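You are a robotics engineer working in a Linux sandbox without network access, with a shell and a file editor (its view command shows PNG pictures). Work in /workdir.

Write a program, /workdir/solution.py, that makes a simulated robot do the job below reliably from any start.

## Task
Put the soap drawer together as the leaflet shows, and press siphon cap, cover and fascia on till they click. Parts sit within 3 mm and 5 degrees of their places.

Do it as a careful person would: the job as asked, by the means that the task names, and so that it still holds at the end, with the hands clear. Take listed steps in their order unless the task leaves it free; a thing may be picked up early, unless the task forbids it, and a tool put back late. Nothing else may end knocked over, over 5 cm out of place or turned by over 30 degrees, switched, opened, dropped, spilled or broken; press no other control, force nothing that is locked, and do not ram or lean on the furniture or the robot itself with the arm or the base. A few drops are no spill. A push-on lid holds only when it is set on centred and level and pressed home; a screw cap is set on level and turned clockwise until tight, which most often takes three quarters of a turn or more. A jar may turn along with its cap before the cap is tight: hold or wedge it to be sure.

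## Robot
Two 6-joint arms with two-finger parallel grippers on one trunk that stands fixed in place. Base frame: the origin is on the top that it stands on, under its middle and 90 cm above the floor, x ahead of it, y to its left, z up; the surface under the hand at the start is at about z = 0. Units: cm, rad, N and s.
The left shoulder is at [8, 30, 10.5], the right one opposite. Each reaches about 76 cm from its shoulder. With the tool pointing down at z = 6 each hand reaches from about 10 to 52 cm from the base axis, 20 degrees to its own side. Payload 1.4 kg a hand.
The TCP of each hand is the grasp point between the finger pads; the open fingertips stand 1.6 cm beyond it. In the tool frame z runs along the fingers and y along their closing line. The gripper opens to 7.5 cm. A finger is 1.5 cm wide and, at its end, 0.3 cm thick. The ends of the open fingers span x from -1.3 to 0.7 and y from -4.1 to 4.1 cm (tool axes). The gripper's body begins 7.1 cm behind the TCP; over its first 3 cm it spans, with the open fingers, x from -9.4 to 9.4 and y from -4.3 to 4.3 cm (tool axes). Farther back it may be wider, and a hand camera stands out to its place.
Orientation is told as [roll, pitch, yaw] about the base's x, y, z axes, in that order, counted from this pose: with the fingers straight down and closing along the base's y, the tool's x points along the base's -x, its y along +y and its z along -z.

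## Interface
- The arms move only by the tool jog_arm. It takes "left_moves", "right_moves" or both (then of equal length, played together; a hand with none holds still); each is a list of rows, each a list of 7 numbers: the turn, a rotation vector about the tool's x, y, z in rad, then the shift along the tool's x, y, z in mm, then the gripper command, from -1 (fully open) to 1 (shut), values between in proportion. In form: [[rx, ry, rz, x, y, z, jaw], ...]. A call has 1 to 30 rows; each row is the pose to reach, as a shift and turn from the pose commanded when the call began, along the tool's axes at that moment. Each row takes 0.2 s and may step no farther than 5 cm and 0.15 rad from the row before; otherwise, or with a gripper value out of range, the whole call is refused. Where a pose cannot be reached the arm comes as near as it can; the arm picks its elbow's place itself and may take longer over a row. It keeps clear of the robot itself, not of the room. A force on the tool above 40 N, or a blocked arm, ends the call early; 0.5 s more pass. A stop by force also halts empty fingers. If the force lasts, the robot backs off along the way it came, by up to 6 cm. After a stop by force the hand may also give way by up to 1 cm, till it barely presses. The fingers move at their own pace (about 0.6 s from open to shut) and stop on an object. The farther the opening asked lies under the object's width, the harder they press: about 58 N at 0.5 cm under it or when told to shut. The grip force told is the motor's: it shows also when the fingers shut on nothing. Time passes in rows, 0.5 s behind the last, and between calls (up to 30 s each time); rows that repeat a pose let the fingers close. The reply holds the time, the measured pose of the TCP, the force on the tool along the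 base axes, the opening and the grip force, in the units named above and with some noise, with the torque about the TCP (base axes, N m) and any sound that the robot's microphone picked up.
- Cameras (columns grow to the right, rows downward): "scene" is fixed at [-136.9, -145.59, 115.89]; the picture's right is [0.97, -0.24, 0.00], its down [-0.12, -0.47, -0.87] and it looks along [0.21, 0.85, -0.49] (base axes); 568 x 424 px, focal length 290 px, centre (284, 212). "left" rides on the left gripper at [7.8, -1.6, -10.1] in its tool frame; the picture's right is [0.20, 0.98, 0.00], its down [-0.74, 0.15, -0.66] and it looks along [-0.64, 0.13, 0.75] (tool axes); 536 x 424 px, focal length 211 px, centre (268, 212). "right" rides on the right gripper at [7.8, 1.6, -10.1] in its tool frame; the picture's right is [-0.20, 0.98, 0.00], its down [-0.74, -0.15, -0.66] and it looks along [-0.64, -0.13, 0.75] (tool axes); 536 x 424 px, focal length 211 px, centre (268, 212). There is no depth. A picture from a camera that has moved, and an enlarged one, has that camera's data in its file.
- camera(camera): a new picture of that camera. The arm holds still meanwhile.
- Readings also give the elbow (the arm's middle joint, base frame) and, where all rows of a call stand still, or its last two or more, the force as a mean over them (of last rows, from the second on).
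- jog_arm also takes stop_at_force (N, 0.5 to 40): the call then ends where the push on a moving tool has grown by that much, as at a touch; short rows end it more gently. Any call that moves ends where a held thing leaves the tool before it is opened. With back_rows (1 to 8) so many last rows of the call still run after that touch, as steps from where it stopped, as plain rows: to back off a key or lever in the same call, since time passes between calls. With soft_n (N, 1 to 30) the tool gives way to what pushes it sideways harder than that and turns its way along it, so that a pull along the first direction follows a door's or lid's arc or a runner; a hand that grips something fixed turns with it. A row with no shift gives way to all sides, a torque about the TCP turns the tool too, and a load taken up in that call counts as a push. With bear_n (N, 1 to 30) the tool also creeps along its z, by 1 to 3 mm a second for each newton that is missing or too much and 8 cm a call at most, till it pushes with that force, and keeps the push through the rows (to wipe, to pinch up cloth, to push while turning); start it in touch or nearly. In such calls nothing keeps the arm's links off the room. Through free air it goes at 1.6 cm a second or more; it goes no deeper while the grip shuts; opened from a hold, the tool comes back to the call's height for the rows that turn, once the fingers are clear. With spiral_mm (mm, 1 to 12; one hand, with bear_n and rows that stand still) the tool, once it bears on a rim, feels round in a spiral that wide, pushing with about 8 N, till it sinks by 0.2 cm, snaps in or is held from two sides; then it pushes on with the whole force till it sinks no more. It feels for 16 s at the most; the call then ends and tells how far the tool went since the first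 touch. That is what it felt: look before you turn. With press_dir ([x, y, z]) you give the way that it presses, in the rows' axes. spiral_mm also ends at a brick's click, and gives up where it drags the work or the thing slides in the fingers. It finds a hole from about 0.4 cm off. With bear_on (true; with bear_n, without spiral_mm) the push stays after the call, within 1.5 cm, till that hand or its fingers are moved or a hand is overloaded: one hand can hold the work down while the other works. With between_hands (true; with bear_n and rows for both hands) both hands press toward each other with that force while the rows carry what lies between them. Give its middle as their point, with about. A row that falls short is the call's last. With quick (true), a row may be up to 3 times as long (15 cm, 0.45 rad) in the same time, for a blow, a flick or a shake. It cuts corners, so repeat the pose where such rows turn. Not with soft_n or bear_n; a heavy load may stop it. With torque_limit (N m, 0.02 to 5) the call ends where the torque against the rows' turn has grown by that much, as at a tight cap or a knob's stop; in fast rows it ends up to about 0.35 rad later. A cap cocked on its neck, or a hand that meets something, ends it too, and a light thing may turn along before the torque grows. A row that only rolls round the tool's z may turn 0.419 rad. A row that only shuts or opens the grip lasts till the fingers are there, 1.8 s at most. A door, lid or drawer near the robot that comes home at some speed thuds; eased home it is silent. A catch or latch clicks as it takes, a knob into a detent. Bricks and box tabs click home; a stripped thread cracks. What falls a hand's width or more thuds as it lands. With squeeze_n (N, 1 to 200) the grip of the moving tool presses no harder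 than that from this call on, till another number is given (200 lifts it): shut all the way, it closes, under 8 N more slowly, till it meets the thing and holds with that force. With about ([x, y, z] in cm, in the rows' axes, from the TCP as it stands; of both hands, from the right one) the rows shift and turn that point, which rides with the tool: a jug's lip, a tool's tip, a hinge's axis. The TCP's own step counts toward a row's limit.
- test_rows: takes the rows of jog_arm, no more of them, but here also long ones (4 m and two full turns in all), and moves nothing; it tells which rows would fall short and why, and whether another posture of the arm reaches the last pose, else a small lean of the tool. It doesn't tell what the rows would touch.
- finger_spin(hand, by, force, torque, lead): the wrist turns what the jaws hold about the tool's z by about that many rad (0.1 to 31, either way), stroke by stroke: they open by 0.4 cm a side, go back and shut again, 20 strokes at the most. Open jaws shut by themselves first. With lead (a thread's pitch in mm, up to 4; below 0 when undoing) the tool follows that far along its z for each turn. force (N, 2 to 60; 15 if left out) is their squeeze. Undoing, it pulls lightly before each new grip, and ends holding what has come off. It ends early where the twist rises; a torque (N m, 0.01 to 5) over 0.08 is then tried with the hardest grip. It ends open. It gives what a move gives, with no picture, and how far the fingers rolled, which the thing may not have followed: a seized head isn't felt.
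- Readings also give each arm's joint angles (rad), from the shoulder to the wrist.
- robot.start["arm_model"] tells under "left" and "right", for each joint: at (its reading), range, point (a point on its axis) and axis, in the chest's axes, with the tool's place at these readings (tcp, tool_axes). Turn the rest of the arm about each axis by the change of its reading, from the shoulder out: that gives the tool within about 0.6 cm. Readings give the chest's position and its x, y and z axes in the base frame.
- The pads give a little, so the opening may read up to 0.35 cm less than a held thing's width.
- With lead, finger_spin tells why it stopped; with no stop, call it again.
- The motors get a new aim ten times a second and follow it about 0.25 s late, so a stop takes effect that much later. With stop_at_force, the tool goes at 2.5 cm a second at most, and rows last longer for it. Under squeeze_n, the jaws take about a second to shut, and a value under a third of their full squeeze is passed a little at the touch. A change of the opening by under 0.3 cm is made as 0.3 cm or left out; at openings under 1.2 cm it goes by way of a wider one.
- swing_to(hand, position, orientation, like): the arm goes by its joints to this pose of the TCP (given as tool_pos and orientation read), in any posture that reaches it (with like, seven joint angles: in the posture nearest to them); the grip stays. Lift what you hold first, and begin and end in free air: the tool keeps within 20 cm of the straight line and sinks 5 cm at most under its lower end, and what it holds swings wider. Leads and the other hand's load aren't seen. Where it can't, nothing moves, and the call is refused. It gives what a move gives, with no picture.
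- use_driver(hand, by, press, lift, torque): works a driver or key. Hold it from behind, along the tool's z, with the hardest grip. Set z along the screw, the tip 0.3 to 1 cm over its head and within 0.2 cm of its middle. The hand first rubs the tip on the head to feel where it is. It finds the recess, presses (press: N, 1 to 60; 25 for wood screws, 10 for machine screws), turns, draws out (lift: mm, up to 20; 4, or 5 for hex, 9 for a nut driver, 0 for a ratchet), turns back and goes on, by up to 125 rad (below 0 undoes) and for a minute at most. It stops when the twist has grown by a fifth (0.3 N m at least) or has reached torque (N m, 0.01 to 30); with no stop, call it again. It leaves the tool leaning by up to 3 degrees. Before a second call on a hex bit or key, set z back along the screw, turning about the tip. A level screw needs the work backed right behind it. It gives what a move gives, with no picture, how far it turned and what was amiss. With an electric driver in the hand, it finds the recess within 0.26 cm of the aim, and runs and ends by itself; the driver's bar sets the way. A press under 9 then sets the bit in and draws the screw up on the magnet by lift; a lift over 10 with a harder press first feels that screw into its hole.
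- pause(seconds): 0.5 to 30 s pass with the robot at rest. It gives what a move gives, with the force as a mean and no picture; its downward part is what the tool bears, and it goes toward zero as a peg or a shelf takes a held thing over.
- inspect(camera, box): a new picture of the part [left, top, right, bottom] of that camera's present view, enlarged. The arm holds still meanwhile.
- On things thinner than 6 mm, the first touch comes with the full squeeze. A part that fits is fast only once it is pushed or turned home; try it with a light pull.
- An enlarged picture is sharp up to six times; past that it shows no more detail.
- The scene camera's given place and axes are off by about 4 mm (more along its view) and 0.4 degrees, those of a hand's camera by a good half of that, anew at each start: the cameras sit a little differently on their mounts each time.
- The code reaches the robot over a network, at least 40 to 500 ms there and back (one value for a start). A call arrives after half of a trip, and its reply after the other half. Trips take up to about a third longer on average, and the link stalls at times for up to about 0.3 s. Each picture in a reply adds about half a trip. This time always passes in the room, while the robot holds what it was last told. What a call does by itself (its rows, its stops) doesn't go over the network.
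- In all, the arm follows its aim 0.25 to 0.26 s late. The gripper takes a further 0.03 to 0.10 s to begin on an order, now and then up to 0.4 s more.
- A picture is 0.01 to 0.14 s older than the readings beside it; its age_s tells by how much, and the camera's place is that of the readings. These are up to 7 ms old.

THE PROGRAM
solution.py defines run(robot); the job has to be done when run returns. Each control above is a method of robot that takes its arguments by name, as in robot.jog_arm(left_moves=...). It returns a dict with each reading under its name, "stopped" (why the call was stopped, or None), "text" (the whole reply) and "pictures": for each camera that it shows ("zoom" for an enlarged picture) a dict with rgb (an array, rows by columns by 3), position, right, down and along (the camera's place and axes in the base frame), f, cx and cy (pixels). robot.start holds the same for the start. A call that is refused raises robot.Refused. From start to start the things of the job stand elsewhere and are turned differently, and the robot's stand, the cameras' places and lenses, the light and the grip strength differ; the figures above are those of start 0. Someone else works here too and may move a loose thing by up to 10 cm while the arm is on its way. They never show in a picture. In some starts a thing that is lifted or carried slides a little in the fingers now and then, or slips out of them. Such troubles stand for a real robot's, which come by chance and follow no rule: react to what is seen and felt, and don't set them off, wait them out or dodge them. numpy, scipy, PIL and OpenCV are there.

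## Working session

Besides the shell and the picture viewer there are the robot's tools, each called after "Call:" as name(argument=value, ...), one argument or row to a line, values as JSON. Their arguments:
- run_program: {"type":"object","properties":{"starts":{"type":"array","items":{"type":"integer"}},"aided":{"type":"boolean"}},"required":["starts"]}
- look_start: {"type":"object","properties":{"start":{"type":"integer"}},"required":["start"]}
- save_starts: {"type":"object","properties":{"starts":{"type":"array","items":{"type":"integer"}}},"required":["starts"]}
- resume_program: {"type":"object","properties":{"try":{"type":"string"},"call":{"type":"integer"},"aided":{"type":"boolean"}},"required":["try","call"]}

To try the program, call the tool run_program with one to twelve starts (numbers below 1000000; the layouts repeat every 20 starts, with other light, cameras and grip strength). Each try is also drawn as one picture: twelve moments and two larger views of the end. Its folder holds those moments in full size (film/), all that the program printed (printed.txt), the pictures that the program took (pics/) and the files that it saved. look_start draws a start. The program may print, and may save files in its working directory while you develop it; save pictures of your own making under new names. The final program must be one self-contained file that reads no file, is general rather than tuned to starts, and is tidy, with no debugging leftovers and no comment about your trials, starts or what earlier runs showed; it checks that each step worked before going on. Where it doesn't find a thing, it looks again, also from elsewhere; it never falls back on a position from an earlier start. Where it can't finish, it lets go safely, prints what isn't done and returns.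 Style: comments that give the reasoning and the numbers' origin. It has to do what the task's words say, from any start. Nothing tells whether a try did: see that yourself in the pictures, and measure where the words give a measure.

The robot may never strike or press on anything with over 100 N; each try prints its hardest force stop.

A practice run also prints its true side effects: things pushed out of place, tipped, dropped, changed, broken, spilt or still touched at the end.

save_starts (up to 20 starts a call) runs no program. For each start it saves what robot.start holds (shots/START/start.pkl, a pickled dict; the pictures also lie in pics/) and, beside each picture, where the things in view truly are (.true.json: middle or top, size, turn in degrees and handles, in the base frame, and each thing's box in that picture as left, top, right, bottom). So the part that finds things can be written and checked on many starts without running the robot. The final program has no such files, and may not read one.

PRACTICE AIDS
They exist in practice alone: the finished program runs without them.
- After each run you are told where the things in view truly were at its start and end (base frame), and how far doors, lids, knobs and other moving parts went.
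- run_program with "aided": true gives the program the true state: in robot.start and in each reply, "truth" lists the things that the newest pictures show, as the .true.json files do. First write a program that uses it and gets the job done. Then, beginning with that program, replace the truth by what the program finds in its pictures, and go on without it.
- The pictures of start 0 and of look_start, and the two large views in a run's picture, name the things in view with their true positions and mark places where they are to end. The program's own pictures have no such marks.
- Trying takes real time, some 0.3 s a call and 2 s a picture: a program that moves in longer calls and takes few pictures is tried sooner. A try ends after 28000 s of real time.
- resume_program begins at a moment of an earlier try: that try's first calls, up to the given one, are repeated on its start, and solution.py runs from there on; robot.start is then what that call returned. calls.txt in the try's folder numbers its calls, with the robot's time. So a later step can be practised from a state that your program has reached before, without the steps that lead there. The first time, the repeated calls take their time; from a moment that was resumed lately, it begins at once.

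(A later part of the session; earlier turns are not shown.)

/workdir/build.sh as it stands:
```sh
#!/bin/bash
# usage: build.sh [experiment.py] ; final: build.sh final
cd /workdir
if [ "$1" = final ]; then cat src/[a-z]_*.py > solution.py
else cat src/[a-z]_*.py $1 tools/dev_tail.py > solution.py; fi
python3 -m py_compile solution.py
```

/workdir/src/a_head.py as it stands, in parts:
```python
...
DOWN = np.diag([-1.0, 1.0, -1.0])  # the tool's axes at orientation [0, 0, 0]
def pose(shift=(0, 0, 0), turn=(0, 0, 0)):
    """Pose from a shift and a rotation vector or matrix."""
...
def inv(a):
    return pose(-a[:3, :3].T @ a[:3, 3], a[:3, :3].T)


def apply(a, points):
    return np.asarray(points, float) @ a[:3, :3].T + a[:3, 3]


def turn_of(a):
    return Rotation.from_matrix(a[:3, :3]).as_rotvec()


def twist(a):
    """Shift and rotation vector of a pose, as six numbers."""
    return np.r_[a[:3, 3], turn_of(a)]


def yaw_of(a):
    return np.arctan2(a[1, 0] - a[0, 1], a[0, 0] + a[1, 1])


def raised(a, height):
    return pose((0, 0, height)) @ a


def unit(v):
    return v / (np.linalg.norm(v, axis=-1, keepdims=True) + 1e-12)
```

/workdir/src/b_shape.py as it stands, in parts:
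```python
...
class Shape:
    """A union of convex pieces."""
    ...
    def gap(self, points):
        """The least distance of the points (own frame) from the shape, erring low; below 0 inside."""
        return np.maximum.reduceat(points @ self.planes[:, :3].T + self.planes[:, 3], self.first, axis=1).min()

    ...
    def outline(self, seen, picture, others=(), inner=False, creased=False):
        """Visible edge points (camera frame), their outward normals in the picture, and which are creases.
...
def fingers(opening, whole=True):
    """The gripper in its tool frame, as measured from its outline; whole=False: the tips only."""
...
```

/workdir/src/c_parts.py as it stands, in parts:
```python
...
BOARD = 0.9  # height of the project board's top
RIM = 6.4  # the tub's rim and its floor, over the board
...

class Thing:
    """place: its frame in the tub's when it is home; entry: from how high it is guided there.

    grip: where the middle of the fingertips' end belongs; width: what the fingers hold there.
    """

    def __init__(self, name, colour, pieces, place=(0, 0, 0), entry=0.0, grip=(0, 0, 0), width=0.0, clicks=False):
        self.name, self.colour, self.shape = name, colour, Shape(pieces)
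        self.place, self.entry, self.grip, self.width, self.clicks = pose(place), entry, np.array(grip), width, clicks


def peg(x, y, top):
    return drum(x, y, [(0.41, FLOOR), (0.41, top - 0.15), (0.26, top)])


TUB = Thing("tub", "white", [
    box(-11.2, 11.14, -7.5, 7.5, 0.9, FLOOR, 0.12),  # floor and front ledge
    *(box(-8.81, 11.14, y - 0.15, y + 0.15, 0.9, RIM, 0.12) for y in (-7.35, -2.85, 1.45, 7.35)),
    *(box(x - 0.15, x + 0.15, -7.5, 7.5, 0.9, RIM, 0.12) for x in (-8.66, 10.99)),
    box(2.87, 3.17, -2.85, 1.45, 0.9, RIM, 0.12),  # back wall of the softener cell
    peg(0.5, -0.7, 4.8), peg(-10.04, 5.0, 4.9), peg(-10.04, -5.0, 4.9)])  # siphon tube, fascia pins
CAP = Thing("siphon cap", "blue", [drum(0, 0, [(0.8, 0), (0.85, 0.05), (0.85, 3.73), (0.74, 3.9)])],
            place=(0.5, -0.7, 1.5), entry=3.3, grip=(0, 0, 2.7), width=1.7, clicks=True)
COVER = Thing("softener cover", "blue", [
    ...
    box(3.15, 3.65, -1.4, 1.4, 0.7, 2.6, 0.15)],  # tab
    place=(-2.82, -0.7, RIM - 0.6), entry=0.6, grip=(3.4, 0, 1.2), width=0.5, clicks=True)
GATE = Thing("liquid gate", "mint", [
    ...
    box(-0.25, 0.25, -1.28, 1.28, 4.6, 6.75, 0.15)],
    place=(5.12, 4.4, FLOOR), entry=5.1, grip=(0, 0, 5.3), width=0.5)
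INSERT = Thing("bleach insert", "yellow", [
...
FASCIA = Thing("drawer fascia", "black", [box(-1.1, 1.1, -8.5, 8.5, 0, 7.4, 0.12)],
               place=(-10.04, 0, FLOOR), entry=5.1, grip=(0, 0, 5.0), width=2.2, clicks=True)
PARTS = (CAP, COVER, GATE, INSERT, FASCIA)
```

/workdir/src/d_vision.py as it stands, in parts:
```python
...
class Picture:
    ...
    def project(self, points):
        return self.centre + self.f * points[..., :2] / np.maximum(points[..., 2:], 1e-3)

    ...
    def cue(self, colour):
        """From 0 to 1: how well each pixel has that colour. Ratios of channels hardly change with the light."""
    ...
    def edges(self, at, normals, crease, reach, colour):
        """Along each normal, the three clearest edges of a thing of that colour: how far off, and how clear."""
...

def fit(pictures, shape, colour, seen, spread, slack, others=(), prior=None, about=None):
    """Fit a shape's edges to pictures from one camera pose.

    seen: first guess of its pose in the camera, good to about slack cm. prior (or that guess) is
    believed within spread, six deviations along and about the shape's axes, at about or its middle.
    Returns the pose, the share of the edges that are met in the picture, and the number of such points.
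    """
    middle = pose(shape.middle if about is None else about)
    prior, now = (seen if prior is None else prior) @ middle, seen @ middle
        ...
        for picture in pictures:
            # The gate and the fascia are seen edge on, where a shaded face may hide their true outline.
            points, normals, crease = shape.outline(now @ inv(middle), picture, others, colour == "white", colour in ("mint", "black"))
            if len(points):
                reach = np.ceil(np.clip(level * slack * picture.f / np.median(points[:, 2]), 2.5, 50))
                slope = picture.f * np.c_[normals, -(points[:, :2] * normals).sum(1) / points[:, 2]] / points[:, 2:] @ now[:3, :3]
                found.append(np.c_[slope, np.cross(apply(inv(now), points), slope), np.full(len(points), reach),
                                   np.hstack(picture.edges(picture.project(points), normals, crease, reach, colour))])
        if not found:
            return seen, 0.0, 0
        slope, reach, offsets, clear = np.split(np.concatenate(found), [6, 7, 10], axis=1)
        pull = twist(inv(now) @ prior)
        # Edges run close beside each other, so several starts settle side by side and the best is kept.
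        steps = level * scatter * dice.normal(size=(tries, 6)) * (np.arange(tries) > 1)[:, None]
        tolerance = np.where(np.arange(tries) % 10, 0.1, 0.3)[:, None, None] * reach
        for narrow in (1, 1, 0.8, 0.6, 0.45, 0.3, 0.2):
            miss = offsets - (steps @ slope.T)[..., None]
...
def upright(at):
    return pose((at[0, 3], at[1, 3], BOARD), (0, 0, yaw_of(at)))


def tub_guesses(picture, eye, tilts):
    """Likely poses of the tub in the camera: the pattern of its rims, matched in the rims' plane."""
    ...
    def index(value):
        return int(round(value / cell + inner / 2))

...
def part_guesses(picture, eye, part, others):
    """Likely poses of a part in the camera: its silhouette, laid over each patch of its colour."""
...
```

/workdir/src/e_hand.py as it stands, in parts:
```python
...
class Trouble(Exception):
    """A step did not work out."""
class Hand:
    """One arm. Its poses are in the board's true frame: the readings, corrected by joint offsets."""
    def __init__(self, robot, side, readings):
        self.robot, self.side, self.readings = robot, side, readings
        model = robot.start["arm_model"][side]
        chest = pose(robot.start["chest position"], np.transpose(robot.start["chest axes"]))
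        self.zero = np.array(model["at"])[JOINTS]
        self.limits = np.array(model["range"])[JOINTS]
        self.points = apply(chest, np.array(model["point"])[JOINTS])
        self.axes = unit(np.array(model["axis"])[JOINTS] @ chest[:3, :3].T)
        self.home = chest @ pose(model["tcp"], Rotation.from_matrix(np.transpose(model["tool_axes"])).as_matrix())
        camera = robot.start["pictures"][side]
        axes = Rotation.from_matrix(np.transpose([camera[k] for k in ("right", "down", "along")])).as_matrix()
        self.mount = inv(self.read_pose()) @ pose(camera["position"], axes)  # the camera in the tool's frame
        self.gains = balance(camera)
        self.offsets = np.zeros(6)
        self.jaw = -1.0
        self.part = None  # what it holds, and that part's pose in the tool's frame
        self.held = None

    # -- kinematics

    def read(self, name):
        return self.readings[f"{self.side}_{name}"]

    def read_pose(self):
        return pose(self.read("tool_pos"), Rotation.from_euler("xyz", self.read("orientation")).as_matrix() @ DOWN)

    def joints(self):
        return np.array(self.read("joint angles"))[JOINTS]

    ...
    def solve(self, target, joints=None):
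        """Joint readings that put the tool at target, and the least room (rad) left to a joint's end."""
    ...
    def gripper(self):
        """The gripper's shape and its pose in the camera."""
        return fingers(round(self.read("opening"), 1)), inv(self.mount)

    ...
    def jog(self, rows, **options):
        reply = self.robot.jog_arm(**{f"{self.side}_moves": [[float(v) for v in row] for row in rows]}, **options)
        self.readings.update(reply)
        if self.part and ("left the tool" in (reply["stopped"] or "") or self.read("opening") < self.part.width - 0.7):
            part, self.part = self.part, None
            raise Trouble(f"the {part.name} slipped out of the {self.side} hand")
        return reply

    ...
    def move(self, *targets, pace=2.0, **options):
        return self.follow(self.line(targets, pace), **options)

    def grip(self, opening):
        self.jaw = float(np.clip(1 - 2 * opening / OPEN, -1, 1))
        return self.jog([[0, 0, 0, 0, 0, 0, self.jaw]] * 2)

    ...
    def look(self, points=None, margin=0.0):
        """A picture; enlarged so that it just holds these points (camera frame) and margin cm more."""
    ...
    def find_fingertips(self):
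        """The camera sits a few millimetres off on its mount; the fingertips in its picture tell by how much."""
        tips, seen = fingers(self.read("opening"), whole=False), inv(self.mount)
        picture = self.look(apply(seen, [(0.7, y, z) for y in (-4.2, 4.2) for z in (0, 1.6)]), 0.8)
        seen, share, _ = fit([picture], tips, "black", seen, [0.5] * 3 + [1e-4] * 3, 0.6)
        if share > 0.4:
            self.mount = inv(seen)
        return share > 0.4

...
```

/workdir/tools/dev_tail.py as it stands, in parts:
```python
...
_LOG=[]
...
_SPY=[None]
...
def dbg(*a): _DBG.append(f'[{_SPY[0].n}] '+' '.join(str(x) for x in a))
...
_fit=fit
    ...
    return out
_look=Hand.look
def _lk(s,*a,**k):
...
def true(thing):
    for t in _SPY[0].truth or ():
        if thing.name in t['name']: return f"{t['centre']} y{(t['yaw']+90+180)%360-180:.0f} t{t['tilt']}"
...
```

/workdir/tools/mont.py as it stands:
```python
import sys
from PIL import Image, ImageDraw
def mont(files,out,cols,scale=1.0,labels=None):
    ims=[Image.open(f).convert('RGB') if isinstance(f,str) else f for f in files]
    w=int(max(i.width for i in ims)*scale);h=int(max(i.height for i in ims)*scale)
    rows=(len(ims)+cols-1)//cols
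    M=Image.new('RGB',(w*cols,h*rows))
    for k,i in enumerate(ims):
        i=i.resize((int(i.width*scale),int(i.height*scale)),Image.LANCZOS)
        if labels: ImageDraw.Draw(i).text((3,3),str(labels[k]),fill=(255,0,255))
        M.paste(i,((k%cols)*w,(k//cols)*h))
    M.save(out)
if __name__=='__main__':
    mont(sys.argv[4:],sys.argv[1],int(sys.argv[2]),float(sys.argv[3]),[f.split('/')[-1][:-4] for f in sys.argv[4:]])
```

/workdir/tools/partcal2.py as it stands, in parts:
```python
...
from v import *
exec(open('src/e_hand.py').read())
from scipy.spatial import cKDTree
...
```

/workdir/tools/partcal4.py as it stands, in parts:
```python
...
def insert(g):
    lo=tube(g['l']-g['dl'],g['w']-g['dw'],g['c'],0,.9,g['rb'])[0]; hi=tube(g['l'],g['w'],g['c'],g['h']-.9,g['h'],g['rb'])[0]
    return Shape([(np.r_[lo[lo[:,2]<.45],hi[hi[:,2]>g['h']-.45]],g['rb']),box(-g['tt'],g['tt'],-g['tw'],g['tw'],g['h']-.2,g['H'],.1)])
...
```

```bash
cd /workdir && python3 - <<'E'
s=open('src/d_vision.py').read()
a=s.index('def fit(pictures'); b=s.index('        if not found:')
s=s[:a]+'''def fit(pictures, members, seen, spread, slack, others=(), prior=None, about=None):
    """Fit the edges of a rigid group, [(thing, its pose in the group)], to pictures from one camera pose.

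    seen: first guess of the group's pose in the camera, good to about slack cm. prior (or that guess)
    is believed within spread, six deviations along and about the group's axes, at about or its middle.
    Returns the pose, the share of the edges that are met in the picture, and the number of such points.
    """
    shape = members[0][0].shape
    middle = pose(shape.middle if about is None else about)
    prior, now = (seen if prior is None else prior) @ middle, seen @ middle
    belief = 1 / np.square(spread)
    scatter = np.minimum(spread, slack / 2 / np.repeat([1, np.linalg.norm(shape.high - shape.middle)], 3))
    dice = np.random.default_rng(0)
    for level, tries in ((1.0, 60), (0.4, 30), (0.15, 8), (0.0, 1), (0.0, 1)):
        found = []
        placed = {thing: now @ inv(middle) @ at for thing, at in members}
        for picture, thing in itertools.product(pictures, placed):
            hiding = [*others, *((other.shape, at) for other, at in placed.items() if other is not thing)]
            points, normals, crease = thing.shape.outline(placed[thing], picture, hiding, thing is TUB, thing.slab)
            if len(points):
                reach = np.ceil(np.clip(level * slack * picture.f / np.median(points[:, 2]), 2.5, 50))
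                slope = picture.f * np.c_[normals, -(points[:, :2] * normals).sum(1) / points[:, 2]] / points[:, 2:] @ now[:3, :3]
                found.append(np.c_[slope, np.cross(apply(inv(now), points), slope), np.full(len(points), reach),
                                   np.hstack(picture.edges(picture.project(points), normals, crease, reach, thing.colour))])
'''+s[b:]
open('src/d_vision.py','w').write(s)

s=open('src/c_parts.py').read()
a=s.index('class Thing'); b=s.index('def peg(')
s=s[:a]+'''class Thing:
    """place: its frame in the tub's when it is home; entry: from how high it is guided there.

    grip: where the middle of the fingertips' end belongs; width: what the fingers hold there.
    button: where a part that clicks is pressed. slab: it is mostly seen edge on, where a shaded face
    may hide its true outline, so the edges between its faces count too.
    """

    def __init__(self, name, colour, pieces, place=(0, 0, 0), entry=0.0, grip=(0, 0, 0), width=0.0, button=None, slab=False):
        self.name, self.colour, self.shape, self.slab = name, colour, Shape(pieces), slab
        self.place, self.entry, self.grip, self.width, self.button = pose(place), entry, np.array(grip), width, button
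        self.alone = [(self, np.eye(4))]


'''+s[b:]
s=s.replace("width=1.7, clicks=True","width=1.7, button=(0, 0, 3.9)")
s=s.replace("width=0.5, clicks=True","width=0.5, button=(0.6, 0, 0.9)")
s=s.replace("width=2.2, clicks=True","width=2.2, button=(0, 0, 7.4), slab=True")
s=s.replace("grip=(0, 0, 5.3), width=0.5)","grip=(0, 0, 5.3), width=0.5, slab=True)")
open('src/c_parts.py','w').write(s)

s=open('src/e_hand.py').read()
s=s.replace('''tips, seen = fingers(self.read("opening"), whole=False), inv(self.mount)''','''tips, seen = Thing("fingertips", "black", fingers(self.read("opening"), whole=False).pieces), inv(self.mount)''')
s=s.replace('''fit([picture], tips, "black", seen,''','''fit([picture], tips.alone, seen,''')
open('src/e_hand.py','w').write(s)

s=open('tools/dev_tail.py').read()
a=s.index('def fit(pictures'); b=s.index('_look=Hand.look')
s=s[:a]+'''def _nm(sh): return next((t.name for t in (TUB,*PARTS) if t.shape is sh),None) or sh.pieces
def fit(pictures,members,seen,spread,slack,others=(),prior=None,about=None):
    out=_fit(pictures,members,seen,spread,slack,others,prior,about)
    shape=members[0][0].shape; name=members[0][0].name
    _LOG.append(('fit',[p.id for p in pictures],name,[(_nm(t.shape),a) for t,a in members],seen,spread,slack,[(_nm(o),a) for o,a in others],prior,out,None,about))
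    d=twist(inv(seen@pose(shape.middle))@out[0]@pose(shape.middle))
    dbg('    fit',name,[p.id for p in pictures],f'f={pictures[-1].f:.0f} slack {slack} share {out[1]:.2f} n {out[2]} moved mm',10*d[:3],'deg',np.degrees(d[3:]))
    return out
'''+s[b:]
open('tools/dev_tail.py','w').write(s)
E
cat > tools/v.py <<'E'
"""viewer: v.py RUN cols scale ids...   (draws the last fits of each picture)"""
import sys,glob; sys.path.insert(0,'/workdir/tools')
exec(''.join(open(f).read() for f in sorted(glob.glob('/workdir/src/[a-z]_*.py'))))
import pickle
from mont import mont
from PIL import Image
np.set_printoptions(linewidth=200,suppress=True,precision=3)
THINGS={t.name:t for t in (TUB,*PARTS)}
def load(run):
    p=sorted(glob.glob(f'/workdir/runs/{run}/log.pkl') or glob.glob(f'/workdir/runs/{run}*/log.pkl'))[0]
    start,L=pickle.load(open(p,'rb'))
    pics={}
    for e in L:
        if e[0]=='pic' and (e[1] not in pics):
            d=dict(e[3]); d['jpg']=d.pop('rgb'); d['cam']=e[2]; d['read']=e[4]; d['truth']=e[5]; pics[e[1]]=d
    return start,L,pics
def rgb(d):
    if 'rgb' not in d: d['rgb']=cv2.imdecode(d['jpg'],1)
    return d
def thing_of(n): return THINGS[n] if isinstance(n,str) else Thing('x','black',n)
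def oth(e): return [(thing_of(p).shape,a) for p,a in e[7]]
def mem(e): return [(thing_of(p),a) for p,a in e[3]]
def items(e,T):
    m=mem(e); return [(t,T@a,oth(e)+[(u.shape,T@b) for u,b in m if u is not t]) for t,a in m]
def draw(d,its,sc=1.0,guess=(),gain=1):
    rgb(d); pic=Picture(d); im=cv2.resize(np.uint8(np.clip(d['rgb']*gain,0,255)),None,fx=sc,fy=sc,interpolation=cv2.INTER_CUBIC)
    for its,col in ((guess,(0,255,255)),(its,(255,0,0))):
        for t,T,others in its:
            pts,n,_=t.shape.outline(T,pic,others,True,t.slab)
            for u in (pic.project(pts)+.5)*sc-.5:
                x,y=int(round(u[0])),int(round(u[1])); im[y:y+1+(sc>1.2),x:x+1+(sc>1.2)]=col
    return Image.fromarray(im[::-1,::-1].copy())
def fits(L,name=None,ids=None): return [e for e in L if e[0]=='fit' and (name is None or name in e[2]) and (ids is None or e[1][-1] in ids)]
def pic(L,pics,i):
    g=[e[2] for e in L if e[0]=='gain' and e[1]==i]; return Picture(rgb(pics[i]),g[0] if g else None)
def eyeof(L,i): return [e for e in L if e[0]=='eye' and e[1]==i][0][2]
def truth(pics,i,name):
    for t in pics[i]['truth'] or ():
        if name in t['name']: return t['centre'],(t['yaw']+270)%360-180,t['tilt']
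if __name__=='__main__':
    import os
    if os.path.exists('/workdir/view/a.png'): os.remove('/workdir/view/a.png')
    start,L,pics=load(sys.argv[1]); cols=int(sys.argv[2]); sc=float(sys.argv[3]); ids=[]; raw='raw' in sys.argv; g='guess' in sys.argv
    for a in sys.argv[4:]:
        if a in('raw','guess'): continue
        if '-' in a: lo,hi=map(int,a.split('-')); ids+=[i for i in pics if lo<=i<=hi]
        elif int(a) in pics: ids.append(int(a))
    ims=[]
    for i in ids:
        last={}
        for e in L:
            if e[0]=='fit' and i in e[1] and not raw: last[e[2]]=e
        ims.append(draw(pics[i],sum((items(e,e[9][0]) for e in last.values()),[]),sc,sum((items(e,e[4]) for e in last.values()),[]) if g else ()))
    mont(ims,'/workdir/view/a.png',cols,1.0,ids); print(ids)
E
cat > src/f_job.py <<'E'
# ---------------------------------------------------------------------------------- the scene

# How well a pose is known before a picture is fitted: deviations along and about the thing's axes.
RESTING = [2.0, 2.0, 0.15, 0.015, 0.015, 0.3]  # a part on the board; calibration leaves about a degree
LEVEL = [2.0, 2.0, 0.4, 0.025, 0.025, 0.3]  # the tub's outline tells more than the calibration does
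UNSURE = [3.0, 3.0, 2.0, 0.08, 0.08, 0.3]  # the same before calibration
TRAVEL = 14.0  # at this height the fingertips pass 3 cm over the finished drawer


def pointing(point, yaw=0.0, pitch=0.0):
    """Tool pose: fingers down, turned by yaw; a pitch below 0 points them away from the camera."""
    return pose(point, Rotation.from_euler("yz", (pitch, yaw)).as_matrix() @ DOWN)


class Scene:
    """What is known of where things are, and the looking that it takes."""

    def __init__(self, robot):
        readings = dict(robot.start)
        self.hands = [Hand(robot, side, readings) for side in ("left", "right")]
        self.where = {}  # last seen poses of the tub and the loose parts
        self.home = {}  # poses, in the tub, of the parts that are in place
        self.overviews = []  # (picture, the camera's pose), to tell where the board is bare

    def things(self, *skip):
        found = {**self.where, **{part: self.where[TUB] @ at for part, at in self.home.items()}}
        return {thing: at for thing, at in found.items() if thing not in skip}

    def match(self, hand, thing, pictures, seen, spread, slack, **options):
        """Fit a thing to a hand's pictures, minding all that may hide it; the tub counts with its parts."""
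        members = thing.alone + (list(self.home.items()) if thing is TUB else [])
        others = [hand.gripper()] + [(other.shape, inv(hand.eye()) @ at) for other, at in self.things(*dict(members)).items()]
        if hand.part not in (None, thing):
            others.append((hand.part.shape, inv(hand.mount) @ hand.held))
        return fit(pictures, members, seen, spread, slack, others, **options)

    def track(self, hand, thing, spread=None, pictures=None):
        """The thing's pose as this hand sees it now, if it is about where it was; else None."""
        eye, spread = hand.eye(), spread or (LEVEL if thing is TUB else RESTING)
        guess = inv(eye) @ self.where[thing]
        pictures = pictures or [hand.look(apply(guess, thing.shape.corners), 1.2)]
        best = (guess, 0, 0)
        for slack in (0.7, 2.0):  # the two hands' frames differ by about a centimetre
            best = max(best, self.match(hand, thing, pictures, guess, spread, slack), key=lambda f: f[1] * f[2])
            if best[1] > 0.7:
                break
        if best[1] < 0.45 or best[2] < 40:
            return None
        self.where[thing] = upright(eye @ best[0])
        return eye @ best[0]

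    def search(self, hand, thing, picture=None, spread=None):
        """Look for the thing in the whole picture; its pose, or None."""
        picture, eye = picture or hand.look(), hand.eye()
        spread = spread or (LEVEL if thing is TUB else RESTING)
        if thing is TUB:
            guesses = tub_guesses(picture, eye, np.radians([-6, -3, 0, 3, 6]) if spread is UNSURE else [0])
        else:
            others = [hand.gripper()] + [(other.shape, inv(eye) @ at) for other, at in self.things(thing).items()]
            guesses = part_guesses(picture, eye, thing, others)
        fits = [self.match(hand, thing, [picture], seen, spread, 1.0) for seen in guesses]
        for seen, share, count in sorted(fits, key=lambda f: -f[1] * f[2])[:2]:
            if share > 0.4:
                picture = hand.look(apply(seen, thing.shape.corners), 0.8)
                seen, share, count = self.match(hand, thing, [picture], seen, spread, 0.5)
                whole = len(thing.shape.outline(seen, picture, inner=thing is TUB)[0])
                if share > 0.5 and count > max(60, 0.3 * whole):
                    self.where[thing] = upright(eye @ seen)
                    return eye @ seen
        return None

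    def see(self, hand, thing, spread=None, pictures=None):
        """Where the thing is, as seen from where the hand stands; None if it isn't in view."""
        at = self.track(hand, thing, spread, pictures) if thing in self.where else None
        return self.search(hand, thing, spread=spread) if at is None else at

    def lookouts(self, hand):
        """Poses from which a hand overlooks its side of the board."""
        inward = -np.sign(hand.points[0, 1])
        for azimuth, yaw in ((0.7, 0.2), (0.0, 0.0), (0.7, 0.9), (-0.6, -0.3), (1.0, 0.5), (0.2, 1.2), (0.2, -1.0)):
            point = hand.points[0, :2] + 21 * np.array([np.cos(azimuth), inward * np.sin(azimuth)])
            yield pointing((*point, 16.5), inward * yaw)

    def travel(self, hand, target):
        """Up, across and down, with an empty hand; the other one gets out of the way first."""
        for other in self.hands:
            if other is not hand and other.tool()[1, 3] / other.points[0, 1] < 0.8:
                self.park(other)
        here = hand.tool()
        top = max(TRAVEL, min(here[2, 3], target[2, 3]))
        way = [raised(at, top - at[2, 3]) for at in (here, target) if at[2, 3] < top - 0.5]
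        if hand.move(*way, target, pace=3.0)["stopped"]:
            raise Trouble(f"the {hand.side} hand met something on its way")

    def park(self, hand):
        self.travel(hand, pointing((26, hand.points[0, 1], 15.5)))

    def tub_views(self, hand):
        """Poses from which a hand sees the tub, in postures that differ as much as the arm allows."""
        inward = -np.sign(hand.points[0, 1])
        for near, far in (((33, 0.0, 14), (42, 1.0, 16)), ((30, 1.5, 15), (44, 0.5, 14)),
                          ((24, 1.2, 14), (39, 1.5, 14)), ((36, 0.8, 13), (31, 1.05, 16))):
            towards = self.where[TUB][:2, 3] - hand.points[0, :2]
            reach, yaw, height = far if np.linalg.norm(towards) > 40 else near
            towards = towards - 5 * np.array([np.cos(yaw), inward * np.sin(yaw)])
            yield pointing((*(hand.points[0, :2] + reach * unit(towards)), height), inward * yaw)

    def calibrate(self, hand):
        """Find the tub, and look at it from several postures."""
        tips = hand.find_fingertips()
        for lookout in itertools.chain(self.tub_views(hand) if TUB in self.where else (), self.lookouts(hand)):
            self.travel(hand, lookout)
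            tips = tips or hand.find_fingertips()
            tub = self.search(hand, TUB, spread=UNSURE)
            if tub is not None:
                break
        else:
            raise Trouble("the tub is nowhere to be seen")
        groups = [[]]
        for turn in range(10):
            if tub is not None:
                view = (hand.joints(), hand.read_pose(), inv(hand.eye()) @ tub)
                groups[-1].append(view)
                if hand.calibrate(groups) > 8 and len(groups[-1]) > 1:  # the tub has been moved meanwhile
                    groups.append([groups[-1].pop()])
                    hand.calibrate(groups)
                self.where[TUB] = upright(hand.eye() @ view[2])
            if sum(len(views) - 1 for views in groups) >= 4:
                break
            self.travel(hand, list(self.tub_views(hand))[turn % 4])
            tub = self.see(hand, TUB, UNSURE)

    def survey(self, parts):
        """Look around until these parts are found."""
        for part in parts:
            self.where.pop(part, None)
        for lookouts in zip(*map(self.lookouts, self.hands)):
            for hand, lookout in zip(self.hands, lookouts):
                missing = [part for part in parts if part not in self.where]
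                if not missing:
                    return
                self.travel(hand, lookout)
                picture = hand.look()
                self.overviews.append((picture, hand.eye()))
                for part in missing:
                    self.search(hand, part, picture)

    def bare(self, part, at):
        """Whether some overview shows nothing but board under and around the part, were it set down there."""
        low, high = part.shape.low[:2] - 1.8, part.shape.high[:2] + 1.8
        ground = apply(at, np.mgrid[low[0]:high[0]:0.3, low[1]:high[1]:0.3, 0:1].reshape(3, -1).T)
        for picture, eye in self.overviews:
            points = apply(inv(eye), ground)
            if picture.holds(points).all():
                columns, rows = picture.project(points).round().astype(int).T
                if (picture.cue("green")[rows, columns] < 0.3).sum() < 3:
                    return True
        return False

    def room(self, points, *skip):
        """The least gap between these points and the known things."""
        return min(thing.shape.gap(apply(inv(at), points)) for thing, at in self.things(*skip).items())


E
cat > src/g_job.py <<'E'
# ---------------------------------------------------------------------------------- the job

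def grasp_of(part, yaw, pitch):
    """The tool's pose in the part's frame, with the lowest corner of the fingertips at the grip's height."""
    tool = pointing((0, 0, 0), yaw, pitch)
    pad = apply(tool, (-0.05, 0, 1.1))
    lowest = apply(tool, [(-0.42, 0, 1.6), (0.7, 0, 1.6)])[:, 2].min()
    tool[:3, 3] = part.grip - (pad[0], pad[1], lowest)
    return tool


def grasps(part):
    """The ways to hold a part, the best first."""
    if part is CAP:
        return [grasp_of(part, 0.0, pitch) for pitch in (-0.2, -0.35, -0.5)]
    return [grasp_of(part, yaw, pitch) for pitch in (0.0, -0.15, 0.15, -0.3, 0.3) for yaw in (-np.pi / 2, np.pi / 2)]


class Job(Scene):
    def __init__(self, robot):
        super().__init__(robot)
        self.clicked = set()

    # -- planning

    def holds(self, part, at, lift, among=None):
        """Those (hand, number of a grasp) that reach the part at that pose, and lift cm over it."""
        ways = grasps(part)
        among = itertools.product(self.hands, range(len(ways))) if among is None else among
        return [(hand, k) for hand, k in among if all(hand.solve(raised(at, up) @ ways[k])[1] > 0.07 for up in (lift, 0))]

    def plan(self, part):
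        """A hand, a grasp, and where to set the part down for a new grip; None if it can go straight in."""
        start, tub = self.where[part], self.where[TUB]
        first, last = self.holds(part, start, 2.0), self.holds(part, tub @ part.place, part.entry + 0.6)
        both = [way for way in first if way in last]
        if both:
            hand, k = min(both, key=lambda way: way[1])
            return hand, grasps(part)[k], None
        spots = [pose((x, y, BOARD), (0, 0, yaw_of(tub) + turn))
                 for x in np.arange(16, 42, 2.0) for y in np.arange(-20, 54, 2.0) for turn in (0, -0.4, 0.4)]
        spots = [at for at in spots if self.room(apply(at, part.shape.skin), part) > 3.5 and self.bare(part, at)]
        best = None
        for at in sorted(spots, key=lambda at: sum(np.linalg.norm((at - end)[:2, 3]) for end in (start, tub @ part.place))):
            setting = self.holds(part, at, 2.5, first[:2] + first[-1:] if 0 else first)
            taking = setting and self.holds(part, at, 2.5, last)
            if taking:
                hand, k = min(setting, key=lambda way: way[1])
                return hand, grasps(part)[k], at
        raise Trouble(f"no grasp takes the {part.name} to its place")

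    # -- handling

    def pick(self, hand, part, grasp):
        hand.grip(part.width + 3.0)
        planned = self.where[part]
        hover = planned @ grasp
        self.travel(hand, raised(hover, max(4.0, 11.0 - hover[2, 3])))
        for height in (2.6, 0.6, 0.0, None):
            at = self.see(hand, part)
            if at is None:
                del self.where[part]
            if at is None or np.linalg.norm((at - planned)[:3, 3]) > 2.5:
                raise Trouble(f"the {part.name} is not where it was")
            if part is CAP:
                at = at @ pose(turn=(0, 0, yaw_of(planned) - yaw_of(at)))
            if height is not None:
                hand.move(raised(at, height) @ grasp, pace=1.0)
        hand.grip(0)
        held = inv(hand.tool()) @ at
        # The pads centre and square the part.
        across = held[:3, :3] @ ((0, 1, 0) if part is CAP else (1, 0, 0))
        square = pose(turn=np.cross(across, (0, np.sign(across[1]), 0)))[:3, :3] @ held[:3, :3]
        hand.part, hand.held = part, pose(apply(held, part.grip) * (1, 0, 1) - square @ part.grip, square)
        del self.where[part]
        self.feel(hand)
        dbg('GRIP',part.name,hand.read('opening'),'held vs plan',twist(grasp@hand.held),true(part))
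        hand.move(raised(hand.tool(), 2.0), pace=0.7)
        self.feel(hand)

    def feel(self, hand):
        """Where the part is in the hand now. Returns the enlarged picture that tells it."""
        part, guess = hand.part, inv(hand.mount) @ hand.held
        picture = hand.look(apply(guess, part.shape.corners), 1.0)
        steady = [0.06] * 3 + [0.015, 0.015, 0.001 if part is CAP else 0.015]
        slid = [0.5, 0.1, 0.5, 0.06, 0.2, 0.001] if part is CAP else [0.12, 0.5, 0.5, 0.2, 0.02, 0.02]
        best = self.match(hand, part, [picture], guess, steady, 0.3, about=part.grip)
        other = self.match(hand, part, [picture], guess, slid, 1.0, about=part.grip)
        if other[2] > 1.15 * best[2]:
            best = other
        if best[1] < 0.3:
            raise Trouble(f"the {part.name} is not seen in the {hand.side} hand")
        dbg('FEEL',part.name,'SLID' if best is other else '',twist(inv(guess)@best[0]))
        hand.held = hand.mount @ best[0]
        return picture

    def carry(self, hand, goal):
        """Take the held part to goal (its own pose), over everything on the way but no higher."""
        part, here = hand.part, hand.tool() @ hand.held
        load = np.r_[apply(inv(hand.held), fingers(round(part.width, 1)).skin), part.shape.skin]
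        count = int(max(np.linalg.norm((goal - here)[:2, 3]) / 1.5, 2))
        turn = turn_of(goal @ inv(here))
        way = [pose(here[:3, 3] + share * (goal - here)[:3, 3], pose(turn=share * turn)[:3, :3] @ here[:3, :3])
               for share in np.linspace(0, 1, count + 1)]
        heights = []
        for at in way:
            at[2, 3] = min(here[2, 3], goal[2, 3])
            while self.room(apply(at, load)) < 1.3 and at[2, 3] < 14:
                at[2, 3] += 0.5
            heights.append(at[2, 3])
        for k, at in enumerate(way):
            at[2, 3] = max(heights[max(k - 2, 0):k + 3])
        hand.move(*(at @ inv(hand.held) for at in (*way, goal)), pace=1.6)

    def let_go(self, hand, opening):
        part, hand.part = hand.part, None
        self.where[part] = hand.tool() @ hand.held
        hand.grip(part.width + opening)

    def set_down(self, hand, spot):
        self.carry(hand, raised(spot, 2.0))
        self.feel(hand)
        hand.move(raised(spot, 0.8) @ inv(hand.held), pace=0.5)
        hand.move(raised(spot, -0.7) @ inv(hand.held), pace=0.25, stop_at_force=5)
        part = hand.part
        self.let_go(hand, 2.0)
        self.where[part] = upright(self.where[part])
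        hand.move(raised(hand.tool(), 4.0), pace=1.0)

    # -- putting in

    def offset(self, hand):
        """The pose of the held part's place, and the part's pose in it, as seen in the same pictures."""
        tub = self.see(hand, TUB, pictures=[self.feel(hand), hand.look()])
        if tub is None:
            raise Trouble("the tub is not where it was")
        place = tub @ hand.part.place
        off = inv(place) @ hand.tool() @ hand.held
        dbg('OFF', hand.part.name, 'mm', off[:3, 3] * 10, 'deg', np.degrees(turn_of(off)), 'F', hand.read('contact_force'), 'true', true(hand.part), true(TUB))
        return place, off

    def install(self, hand):
        part = hand.part
        for _ in range(3):
            self.carry(hand, self.where[TUB] @ raised(part.place, RIM + 1.6 - part.place[2, 3]))
            place, off = self.offset(hand)
            if np.linalg.norm(off[:2, 3]) < 2:
                break

        def shift(height, **options):
            return hand.move(pose(place[:3, :3] @ ((0, 0, height) - off[:3, 3])) @ hand.tool(), pace=0.3, **options)

        for height in (1.4, 0.9):
            hand.move(place @ pose((0, 0, part.entry + height)) @ inv(hand.held), pace=0.5)
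            place, off = self.offset(hand)
        for k in range(5):
            shift(part.entry + 0.35)
            place, off = self.offset(hand)
            if np.linalg.norm(off[:2, 3]) < 0.07:
                break
        for height in [part.entry - 0.5, *np.arange(part.entry - 1.7, 0.8, -1.5)]:
            r = shift(height, stop_at_force=10)
            place, off = self.offset(hand)
        r = shift(-1.5, stop_at_force=10)
        place, off = self.offset(hand)
        self.let_go(hand, 0.6 if part is CAP else 1.5)
        hand.move(raised(hand.tool(), 4.0), pace=1.0)

    def seat(self, hand, part):
        """The part's pose in its place, from one picture of it and the tub."""
        tub = self.see(hand, TUB)
        guess = inv(hand.eye()) @ tub @ part.place
        seen, share, count = self.match(hand, part, [hand.look(apply(guess, part.shape.corners), 1.0)], guess, [0.15, 0.15, 0.3, 0.03, 0.03, 0.03], 0.6)
        off = inv(guess) @ seen
        dbg('SEAT', part.name, share, 'mm', off[:3, 3] * 10, 'deg', np.degrees(turn_of(off)), 'true', true(part), true(TUB))
        return tub, off

    def press(self, hand, part):
        hand.grip(0)
        for height in (2.0, 0.8):
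            tub, off = self.seat(hand, part)
            tool = hand.tool()
            target = pose(apply(tub @ part.place, part.button) + (0, 0, height) - tool[:3, :3] @ (0.14, 0, 1.6), tool[:3, :3])
            hand.move(target, pace=0.6)
        start = hand.tool()
        for force in (20, 30, 38):
            r = hand.move(raised(hand.tool(), -7.0), pace=0.35, stop_at_force=force)
            dbg('PRESS',force,'snap' in r['text'],hand.read('contact_force'),twist(inv(start)@hand.tool()))
            if "snap" in r["text"] or part in hand.heard: break
        hand.move(raised(hand.tool(), 5.0), pace=1.0)
        self.seat(hand, part)
E
python3 - <<'E'
s=open('/workdir/src/e_hand.py').read()
s=s.replace('''        self.readings.update(reply)
''','''        self.readings.update(reply)
        self.snaps += reply["text"].count("snap")
''')
s=s.replace('''        self.held = None
''','''        self.held = None
        self.snaps = 0  # clicks heard while it moved
''')
open('/workdir/src/e_hand.py','w').write(s)
s=open('/workdir/src/g_job.py').read()
s=s.replace('''if "snap" in r["text"] or part in hand.heard: break''','''if "snap" in r["text"]: break''')
s=s.replace("first[:2] + first[-1:] if 0 else first","first")
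open('/workdir/src/g_job.py','w').write(s)
E
cat > tools/exp2.py <<'E'
def run(robot):
    job=Job(robot); L,R=job.hands
    for h in job.hands:
        m0=h.mount.copy(); job.calibrate(h)
        dbg(h.side,'offsets',np.degrees(h.offsets),'mount',h.mount[:3,3]-m0[:3,3],'tub',twist(job.where[TUB]))
    job.survey(PARTS)
    for p,a in job.where.items(): dbg(p.name,a[:3,3],np.degrees(yaw_of(a)))
    for part in PARTS:
      for attempt in range(5):
        h=L
        try:
            if part not in job.where: job.survey([part])
            if part not in job.where: print('LOST',part.name,true(part)); break
            if part is CAP: job.where[CAP]=pose(job.where[CAP][:3,3],job.where[TUB][:3,:3])
            h,g,spot=job.plan(part); dbg('PLAN',part.name,h.side,twist(g),None if spot is None else twist(spot))
            job.pick(h,part,g)
            if spot is not None: job.set_down(h,spot); continue
            n=h.snaps; job.install(h)
            if part.button and h.snaps==n: job.press(h,part)
            tub,off=job.seat(h,part); job.home[part]=part.place@pose((*off[:2,3],0),(0,0,yaw_of(off))); del job.where[part]
            dbg('END',true(part),true(TUB)); print('END',part.name[-6:],h.snaps-n,true(part),true(TUB)); break
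        except Exception as e:
            dbg('FAIL',part.name,_tb.format_exc()[-600:]); print('FAIL',_SPY[0].n,repr(e))
            if h.part: print('still held'); return
            h.look(); h.move(raised(h.tool(),3)); h.look(); print('  now',true(part))
    job.park(h); h.look()
E
./build.sh tools/exp2.py
```

```text
(no output)
```

Call:
run_program(
  starts=[1,2,3,4],
  aided=true,
)

```text
start 1: the program ran to its end; ended at 89 s after 71 calls; force stops 0; side effects: sd siphon is still touched; picture: runs/013_start1/film.png
truly, at the start (base frame, cm): soap drawer tub middle [31.4, 16.7, 4.1], turned -92.0 degrees; liquid gate middle [28.5, 36.9, 4.3], turned -92.0 degrees; bleach insert middle [32.3, -14.4, 4.2], turned -92.0 degrees; siphon cap middle [38.4, 33.4, 2.9], turned -92.0 degrees; softener cover middle [30.0, -21.8, 2.2], turned -92.0 degrees; drawer fascia middle [35.0, 48.1, 4.6], turned -92.0 degrees; green project board middle [31.6, 16.7, 1.1], turned -92.0 degrees; steamer switch middle [55.0, -30.7, 5.6], turned to -0.0 degrees (shut 0.0, open 50.0); garment steamer middle [52.2, -40.4, 11.8], turned -90.0 degrees; steamer lid middle [55.0, -36.7, 15.5], turned to -0.0 degrees (shut 0.0, open 95.0); iron heat dial middle [62.5, 33.5, 7.9], turned to 0.0 degrees (shut 0.0, open 270.0); leaflet middle [59.0, -7.8, 13.7], turned -90.0 degrees; iron middle [62.5, 35.0, 7.6], turned -90.0 degrees; lint roller middle [27.0, -40.0, 2.6], turned -85.0 degrees; steam button middle [55.0, -45.2, 15.2], slid to -0.0 (shut 0.0, open 0.3); garment steamer cord middle [68.1, -43.5, 3.8]
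truly, at the end (base frame, cm): soap drawer tub middle [31.4, 16.7, 4.1], turned -92.0 degrees; liquid gate middle [28.5, 36.9, 4.3], turned -92.0 degrees; bleach insert middle [32.3, -14.4, 4.2], turned -92.0 degrees; siphon cap middle [31.9, 16.0, 6.3], turned -93.0 degrees; softener cover middle [30.0, -21.8, 2.2], turned -92.0 degrees; drawer fascia middle [35.0, 48.1, 4.6], turned -92.0 degrees; green project board middle [31.6, 16.7, 1.1], turned -92.0 degrees; lint roller middle [27.0, -40.0, 2.6], turned -85.0 degrees; garment steamer middle [52.2, -40.4, 11.8], turned -90.0 degrees; steamer switch middle [55.0, -30.7, 5.6], turned to -0.0 degrees (shut 0.0, open 50.0); leaflet middle [59.0, -7.8, 13.7], turned -90.0 degrees; iron middle [62.5, 35.0, 7.6], turned -90.0 degrees; iron cord middle [67.2, 6.9, 3.4]; kitchen scale middle [33.0, -66.0, 0.9], turned -90.0 degrees
truly, parts that move: steamer switch turns from 0 (shut) to 50 (open) degrees: -0 at the start, -0 to -0 on the way, -0 at the end; steamer lid turns from 0 (shut) to 95 (open) degrees: -0 at the start, -0 to -0 on the way, -0 at the end; iron heat dial turns from 0 (shut) to 270 (open) degrees: 0 at the start, 0 to 0 on the way, 0 at the end; steam button slides from 0 (shut) to 3 (open) mm: -0 at the start, -0 to -0 on the way, -0 at the end; starch trigger turns from 0 (shut) to 20 (open) degrees: -0 at the start, -0 to -0 on the way, -0 at the end
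FAIL 71 Trouble('the siphon cap is not seen in the left hand')
still held

start 2: the program ran to its end; ended at 80 s after 83 calls; force stops 0; side effects: sd siphon is still touched; picture: runs/013_start2/film.png
truly, at the start (base frame, cm): soap drawer tub middle [34.3, 16.0, 4.1], turned -90.0 degrees; liquid gate middle [30.5, 36.0, 4.3], turned -90.0 degrees; bleach insert middle [36.5, -15.0, 4.2], turned -90.0 degrees; siphon cap middle [40.5, 33.0, 2.9], turned -90.0 degrees; softener cover middle [34.5, -22.5, 2.2], turned -90.0 degrees; drawer fascia middle [36.5, 47.5, 4.6], turned -90.0 degrees; green project board middle [34.5, 16.0, 1.1], turned -90.0 degrees; steamer switch middle [55.0, -30.7, 5.6], turned to -0.0 degrees (shut 0.0, open 50.0); garment steamer middle [52.2, -40.4, 11.8], turned -90.0 degrees; steamer lid middle [55.0, -36.7, 15.5], turned to -0.0 degrees (shut 0.0, open 95.0); iron heat dial middle [62.5, 33.5, 7.9], turned to 0.0 degrees (shut 0.0, open 270.0); leaflet middle [59.0, -7.8, 13.7], turned -90.0 degrees; iron middle [62.5, 35.0, 7.6], turned -90.0 degrees; lint roller middle [27.0, -40.0, 2.6], turned -85.0 degrees; steam button middle [55.0, -45.2, 15.2], slid to -0.0 (shut 0.0, open 0.3); garment steamer cord middle [68.1, -43.5, 3.8]
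truly, at the end (base frame, cm): soap drawer tub middle [34.1, 16.1, 4.1], turned -90.0 degrees; liquid gate middle [30.5, 36.0, 4.3], turned -90.0 degrees; bleach insert middle [36.5, -15.0, 4.2], turned -90.0 degrees; siphon cap middle [34.6, 15.4, 4.5], turned -90.0 degrees; softener cover middle [34.5, -22.5, 2.2], turned -90.0 degrees; drawer fascia middle [36.5, 47.5, 4.6], turned -90.0 degrees; green project board middle [34.5, 16.0, 1.1], turned -90.0 degrees; lint roller middle [27.0, -40.0, 2.6], turned -85.0 degrees; garment steamer middle [52.2, -40.4, 11.8], turned -90.0 degrees; steamer lid middle [55.0, -36.7, 15.5], turned to -0.0 degrees (shut 0.0, open 95.0); steamer switch middle [55.0, -30.7, 5.6], turned to -0.0 degrees (shut 0.0, open 50.0); leaflet middle [59.0, -7.8, 13.7], turned -90.0 degrees; iron middle [62.5, 35.0, 7.6], turned -90.0 degrees; iron cord middle [67.2, 6.9, 3.4]; kitchen scale middle [33.0, -66.0, 0.9], turned -90.0 degrees
truly, parts that move: steamer switch turns from 0 (shut) to 50 (open) degrees: -0 at the start, -0 to -0 on the way, -0 at the end; steamer lid turns from 0 (shut) to 95 (open) degrees: -0 at the start, -0 to -0 on the way, -0 at the end; iron heat dial turns from 0 (shut) to 270 (open) degrees: 0 at the start, 0 to 0 on the way, 0 at the end; steam button slides from 0 (shut) to 3 (open) mm: -0 at the start, -0 to -0 on the way, -0 at the end; starch trigger turns from 0 (shut) to 20 (open) degrees: -0 at the start, -0 to -0 on the way, -0 at the end
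FAIL 83 Trouble('the siphon cap is not seen in the left hand')
still held

start 3: the program ran to its end; ended at 99 s after 81 calls; force stops 0; side effects: sd siphon is still touched; picture: runs/013_start3/film.png
truly, at the start (base frame, cm): soap drawer tub middle [28.5, 16.9, 4.1], turned -90.0 degrees; liquid gate middle [24.6, 36.9, 4.3], turned -90.0 degrees; bleach insert middle [30.8, -14.1, 4.2], turned -90.0 degrees; siphon cap middle [34.7, 34.0, 2.9], turned -90.0 degrees; softener cover middle [28.8, -21.6, 2.2], turned -90.0 degrees; drawer fascia middle [30.6, 48.4, 4.6], turned -90.0 degrees; steamer switch middle [50.0, -30.7, 5.6], turned to -0.0 degrees (shut 0.0, open 50.0); steamer lid middle [50.0, -36.7, 15.5], turned to -0.0 degrees (shut 0.0, open 95.0); garment steamer middle [47.2, -40.4, 11.8], turned -90.0 degrees; leaflet middle [54.0, -7.8, 13.7], turned -90.0 degrees; clothes brush middle [26.0, 66.0, 1.8], turned -176.0 degrees; starch trigger middle [40.4, 65.4, 18.1], turned to -0.0 degrees (shut 0.0, open 20.0); starch spray bottle middle [43.9, 66.0, 11.6], turned -170.0 degrees; lint roller middle [22.0, -40.0, 2.6], turned -85.0 degrees; green project board middle [28.7, 16.9, 1.1], turned -90.0 degrees; garment steamer cord middle [63.1, -43.5, 3.8]
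truly, at the end (base frame, cm): soap drawer tub middle [28.5, 16.9, 4.1], turned -90.0 degrees; liquid gate middle [24.6, 36.9, 4.3], turned -90.0 degrees; bleach insert middle [30.8, -14.1, 4.2], turned -90.0 degrees; siphon cap middle [28.9, 16.2, 6.3], turned -92.0 degrees; softener cover middle [28.8, -21.6, 2.2], turned -90.0 degrees; drawer fascia middle [30.6, 48.4, 4.6], turned -90.0 degrees; green project board middle [28.7, 16.9, 1.1], turned -90.0 degrees; lint roller middle [22.0, -40.0, 2.6], turned -85.0 degrees; steamer switch middle [47.0, -30.6, 5.6], turned to -0.0 degrees (shut 0.0, open 50.0); steamer lid middle [48.6, -36.4, 15.5], turned to -0.0 degrees (shut 0.0, open 95.0); garment steamer middle [46.9, -40.7, 11.8], turned -74.0 degrees; iron middle [57.5, 35.0, 7.6], turned -90.0 degrees; leaflet middle [54.0, -7.8, 13.7], turned -90.0 degrees; iron cord middle [62.2, 6.9, 3.4]; kitchen scale middle [28.0, -66.0, 0.9], turned -90.0 degrees; garment steamer cord middle [62.6, -41.7, 3.9]
truly, parts that move: steamer switch turns from 0 (shut) to 50 (open) degrees: -0 at the start, -0 to -0 on the way, -0 at the end; steamer lid turns from 0 (shut) to 95 (open) degrees: -0 at the start, -0 to -0 on the way, -0 at the end; starch trigger turns from 0 (shut) to 20 (open) degrees: -0 at the start, -0 to -0 on the way, -0 at the end; iron heat dial turns from 0 (shut) to 270 (open) degrees: 0 at the start, 0 to 0 on the way, 0 at the end
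FAIL 81 Trouble('the siphon cap is not seen in the left hand')
still held

start 4: the program ran to its end; ended at 83 s after 76 calls; force stops 0; side effects: sd siphon is still touched; picture: runs/013_start4/film.png
truly, at the start (base frame, cm): soap drawer tub middle [34.3, 16.0, 4.1], turned -90.0 degrees; liquid gate middle [30.5, 36.0, 4.3], turned -90.0 degrees; bleach insert middle [36.5, -15.0, 4.2], turned -90.0 degrees; siphon cap middle [40.5, 33.0, 2.9], turned -90.0 degrees; softener cover middle [34.5, -22.5, 2.2], turned -90.0 degrees; drawer fascia middle [36.5, 47.5, 4.6], turned -90.0 degrees; green project board middle [34.5, 16.0, 1.1], turned -90.0 degrees; steamer switch middle [55.0, -30.7, 5.6], turned to -0.0 degrees (shut 0.0, open 50.0); garment steamer middle [52.2, -40.4, 11.8], turned -90.0 degrees; steamer lid middle [55.0, -36.7, 15.5], turned to -0.0 degrees (shut 0.0, open 95.0); iron heat dial middle [62.5, 33.5, 7.9], turned to 0.0 degrees (shut 0.0, open 270.0); leaflet middle [59.0, -7.8, 13.7], turned -90.0 degrees; iron middle [62.5, 35.0, 7.6], turned -90.0 degrees; lint roller middle [27.0, -40.0, 2.6], turned -85.0 degrees; steam button middle [55.0, -45.2, 15.2], slid to -0.0 (shut 0.0, open 0.3); starch spray bottle middle [48.9, 66.0, 11.6], turned -170.0 degrees
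truly, at the end (base frame, cm): soap drawer tub middle [34.3, 16.0, 4.1], turned -90.0 degrees; liquid gate middle [30.5, 36.0, 4.3], turned -90.0 degrees; bleach insert middle [36.5, -15.0, 4.2], turned -90.0 degrees; siphon cap middle [34.7, 15.3, 6.3], turned -89.0 degrees; softener cover middle [34.5, -22.5, 2.2], turned -90.0 degrees; drawer fascia middle [36.5, 47.5, 4.6], turned -90.0 degrees; green project board middle [34.5, 16.0, 1.1], turned -90.0 degrees; lint roller middle [27.0, -40.0, 2.6], turned -85.0 degrees; garment steamer middle [52.2, -40.4, 11.8], turned -90.0 degrees; steamer lid middle [55.0, -36.7, 15.5], turned to -0.0 degrees (shut 0.0, open 95.0); steamer switch middle [55.0, -30.7, 5.6], turned to -0.0 degrees (shut 0.0, open 50.0); leaflet middle [59.0, -7.8, 13.7], turned -90.0 degrees; iron middle [62.5, 35.0, 7.6], turned -90.0 degrees; iron cord middle [67.2, 6.9, 3.4]; kitchen scale middle [33.0, -66.0, 0.9], turned -90.0 degrees
truly, parts that move: steamer switch turns from 0 (shut) to 50 (open) degrees: -0 at the start, -0 to -0 on the way, -0 at the end; steamer lid turns from 0 (shut) to 95 (open) degrees: -0 at the start, -0 to -0 on the way, -0 at the end; iron heat dial turns from 0 (shut) to 270 (open) degrees: 0 at the start, 0 to 0 on the way, 0 at the end; steam button slides from 0 (shut) to 3 (open) mm: -0 at the start, -0 to -0 on the way, -0 at the end; starch trigger turns from 0 (shut) to 20 (open) degrees: -0 at the start, -0 to -0 on the way, -0 at the end
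FAIL 76 Trouble('the siphon cap is not seen in the left hand')
still held
```

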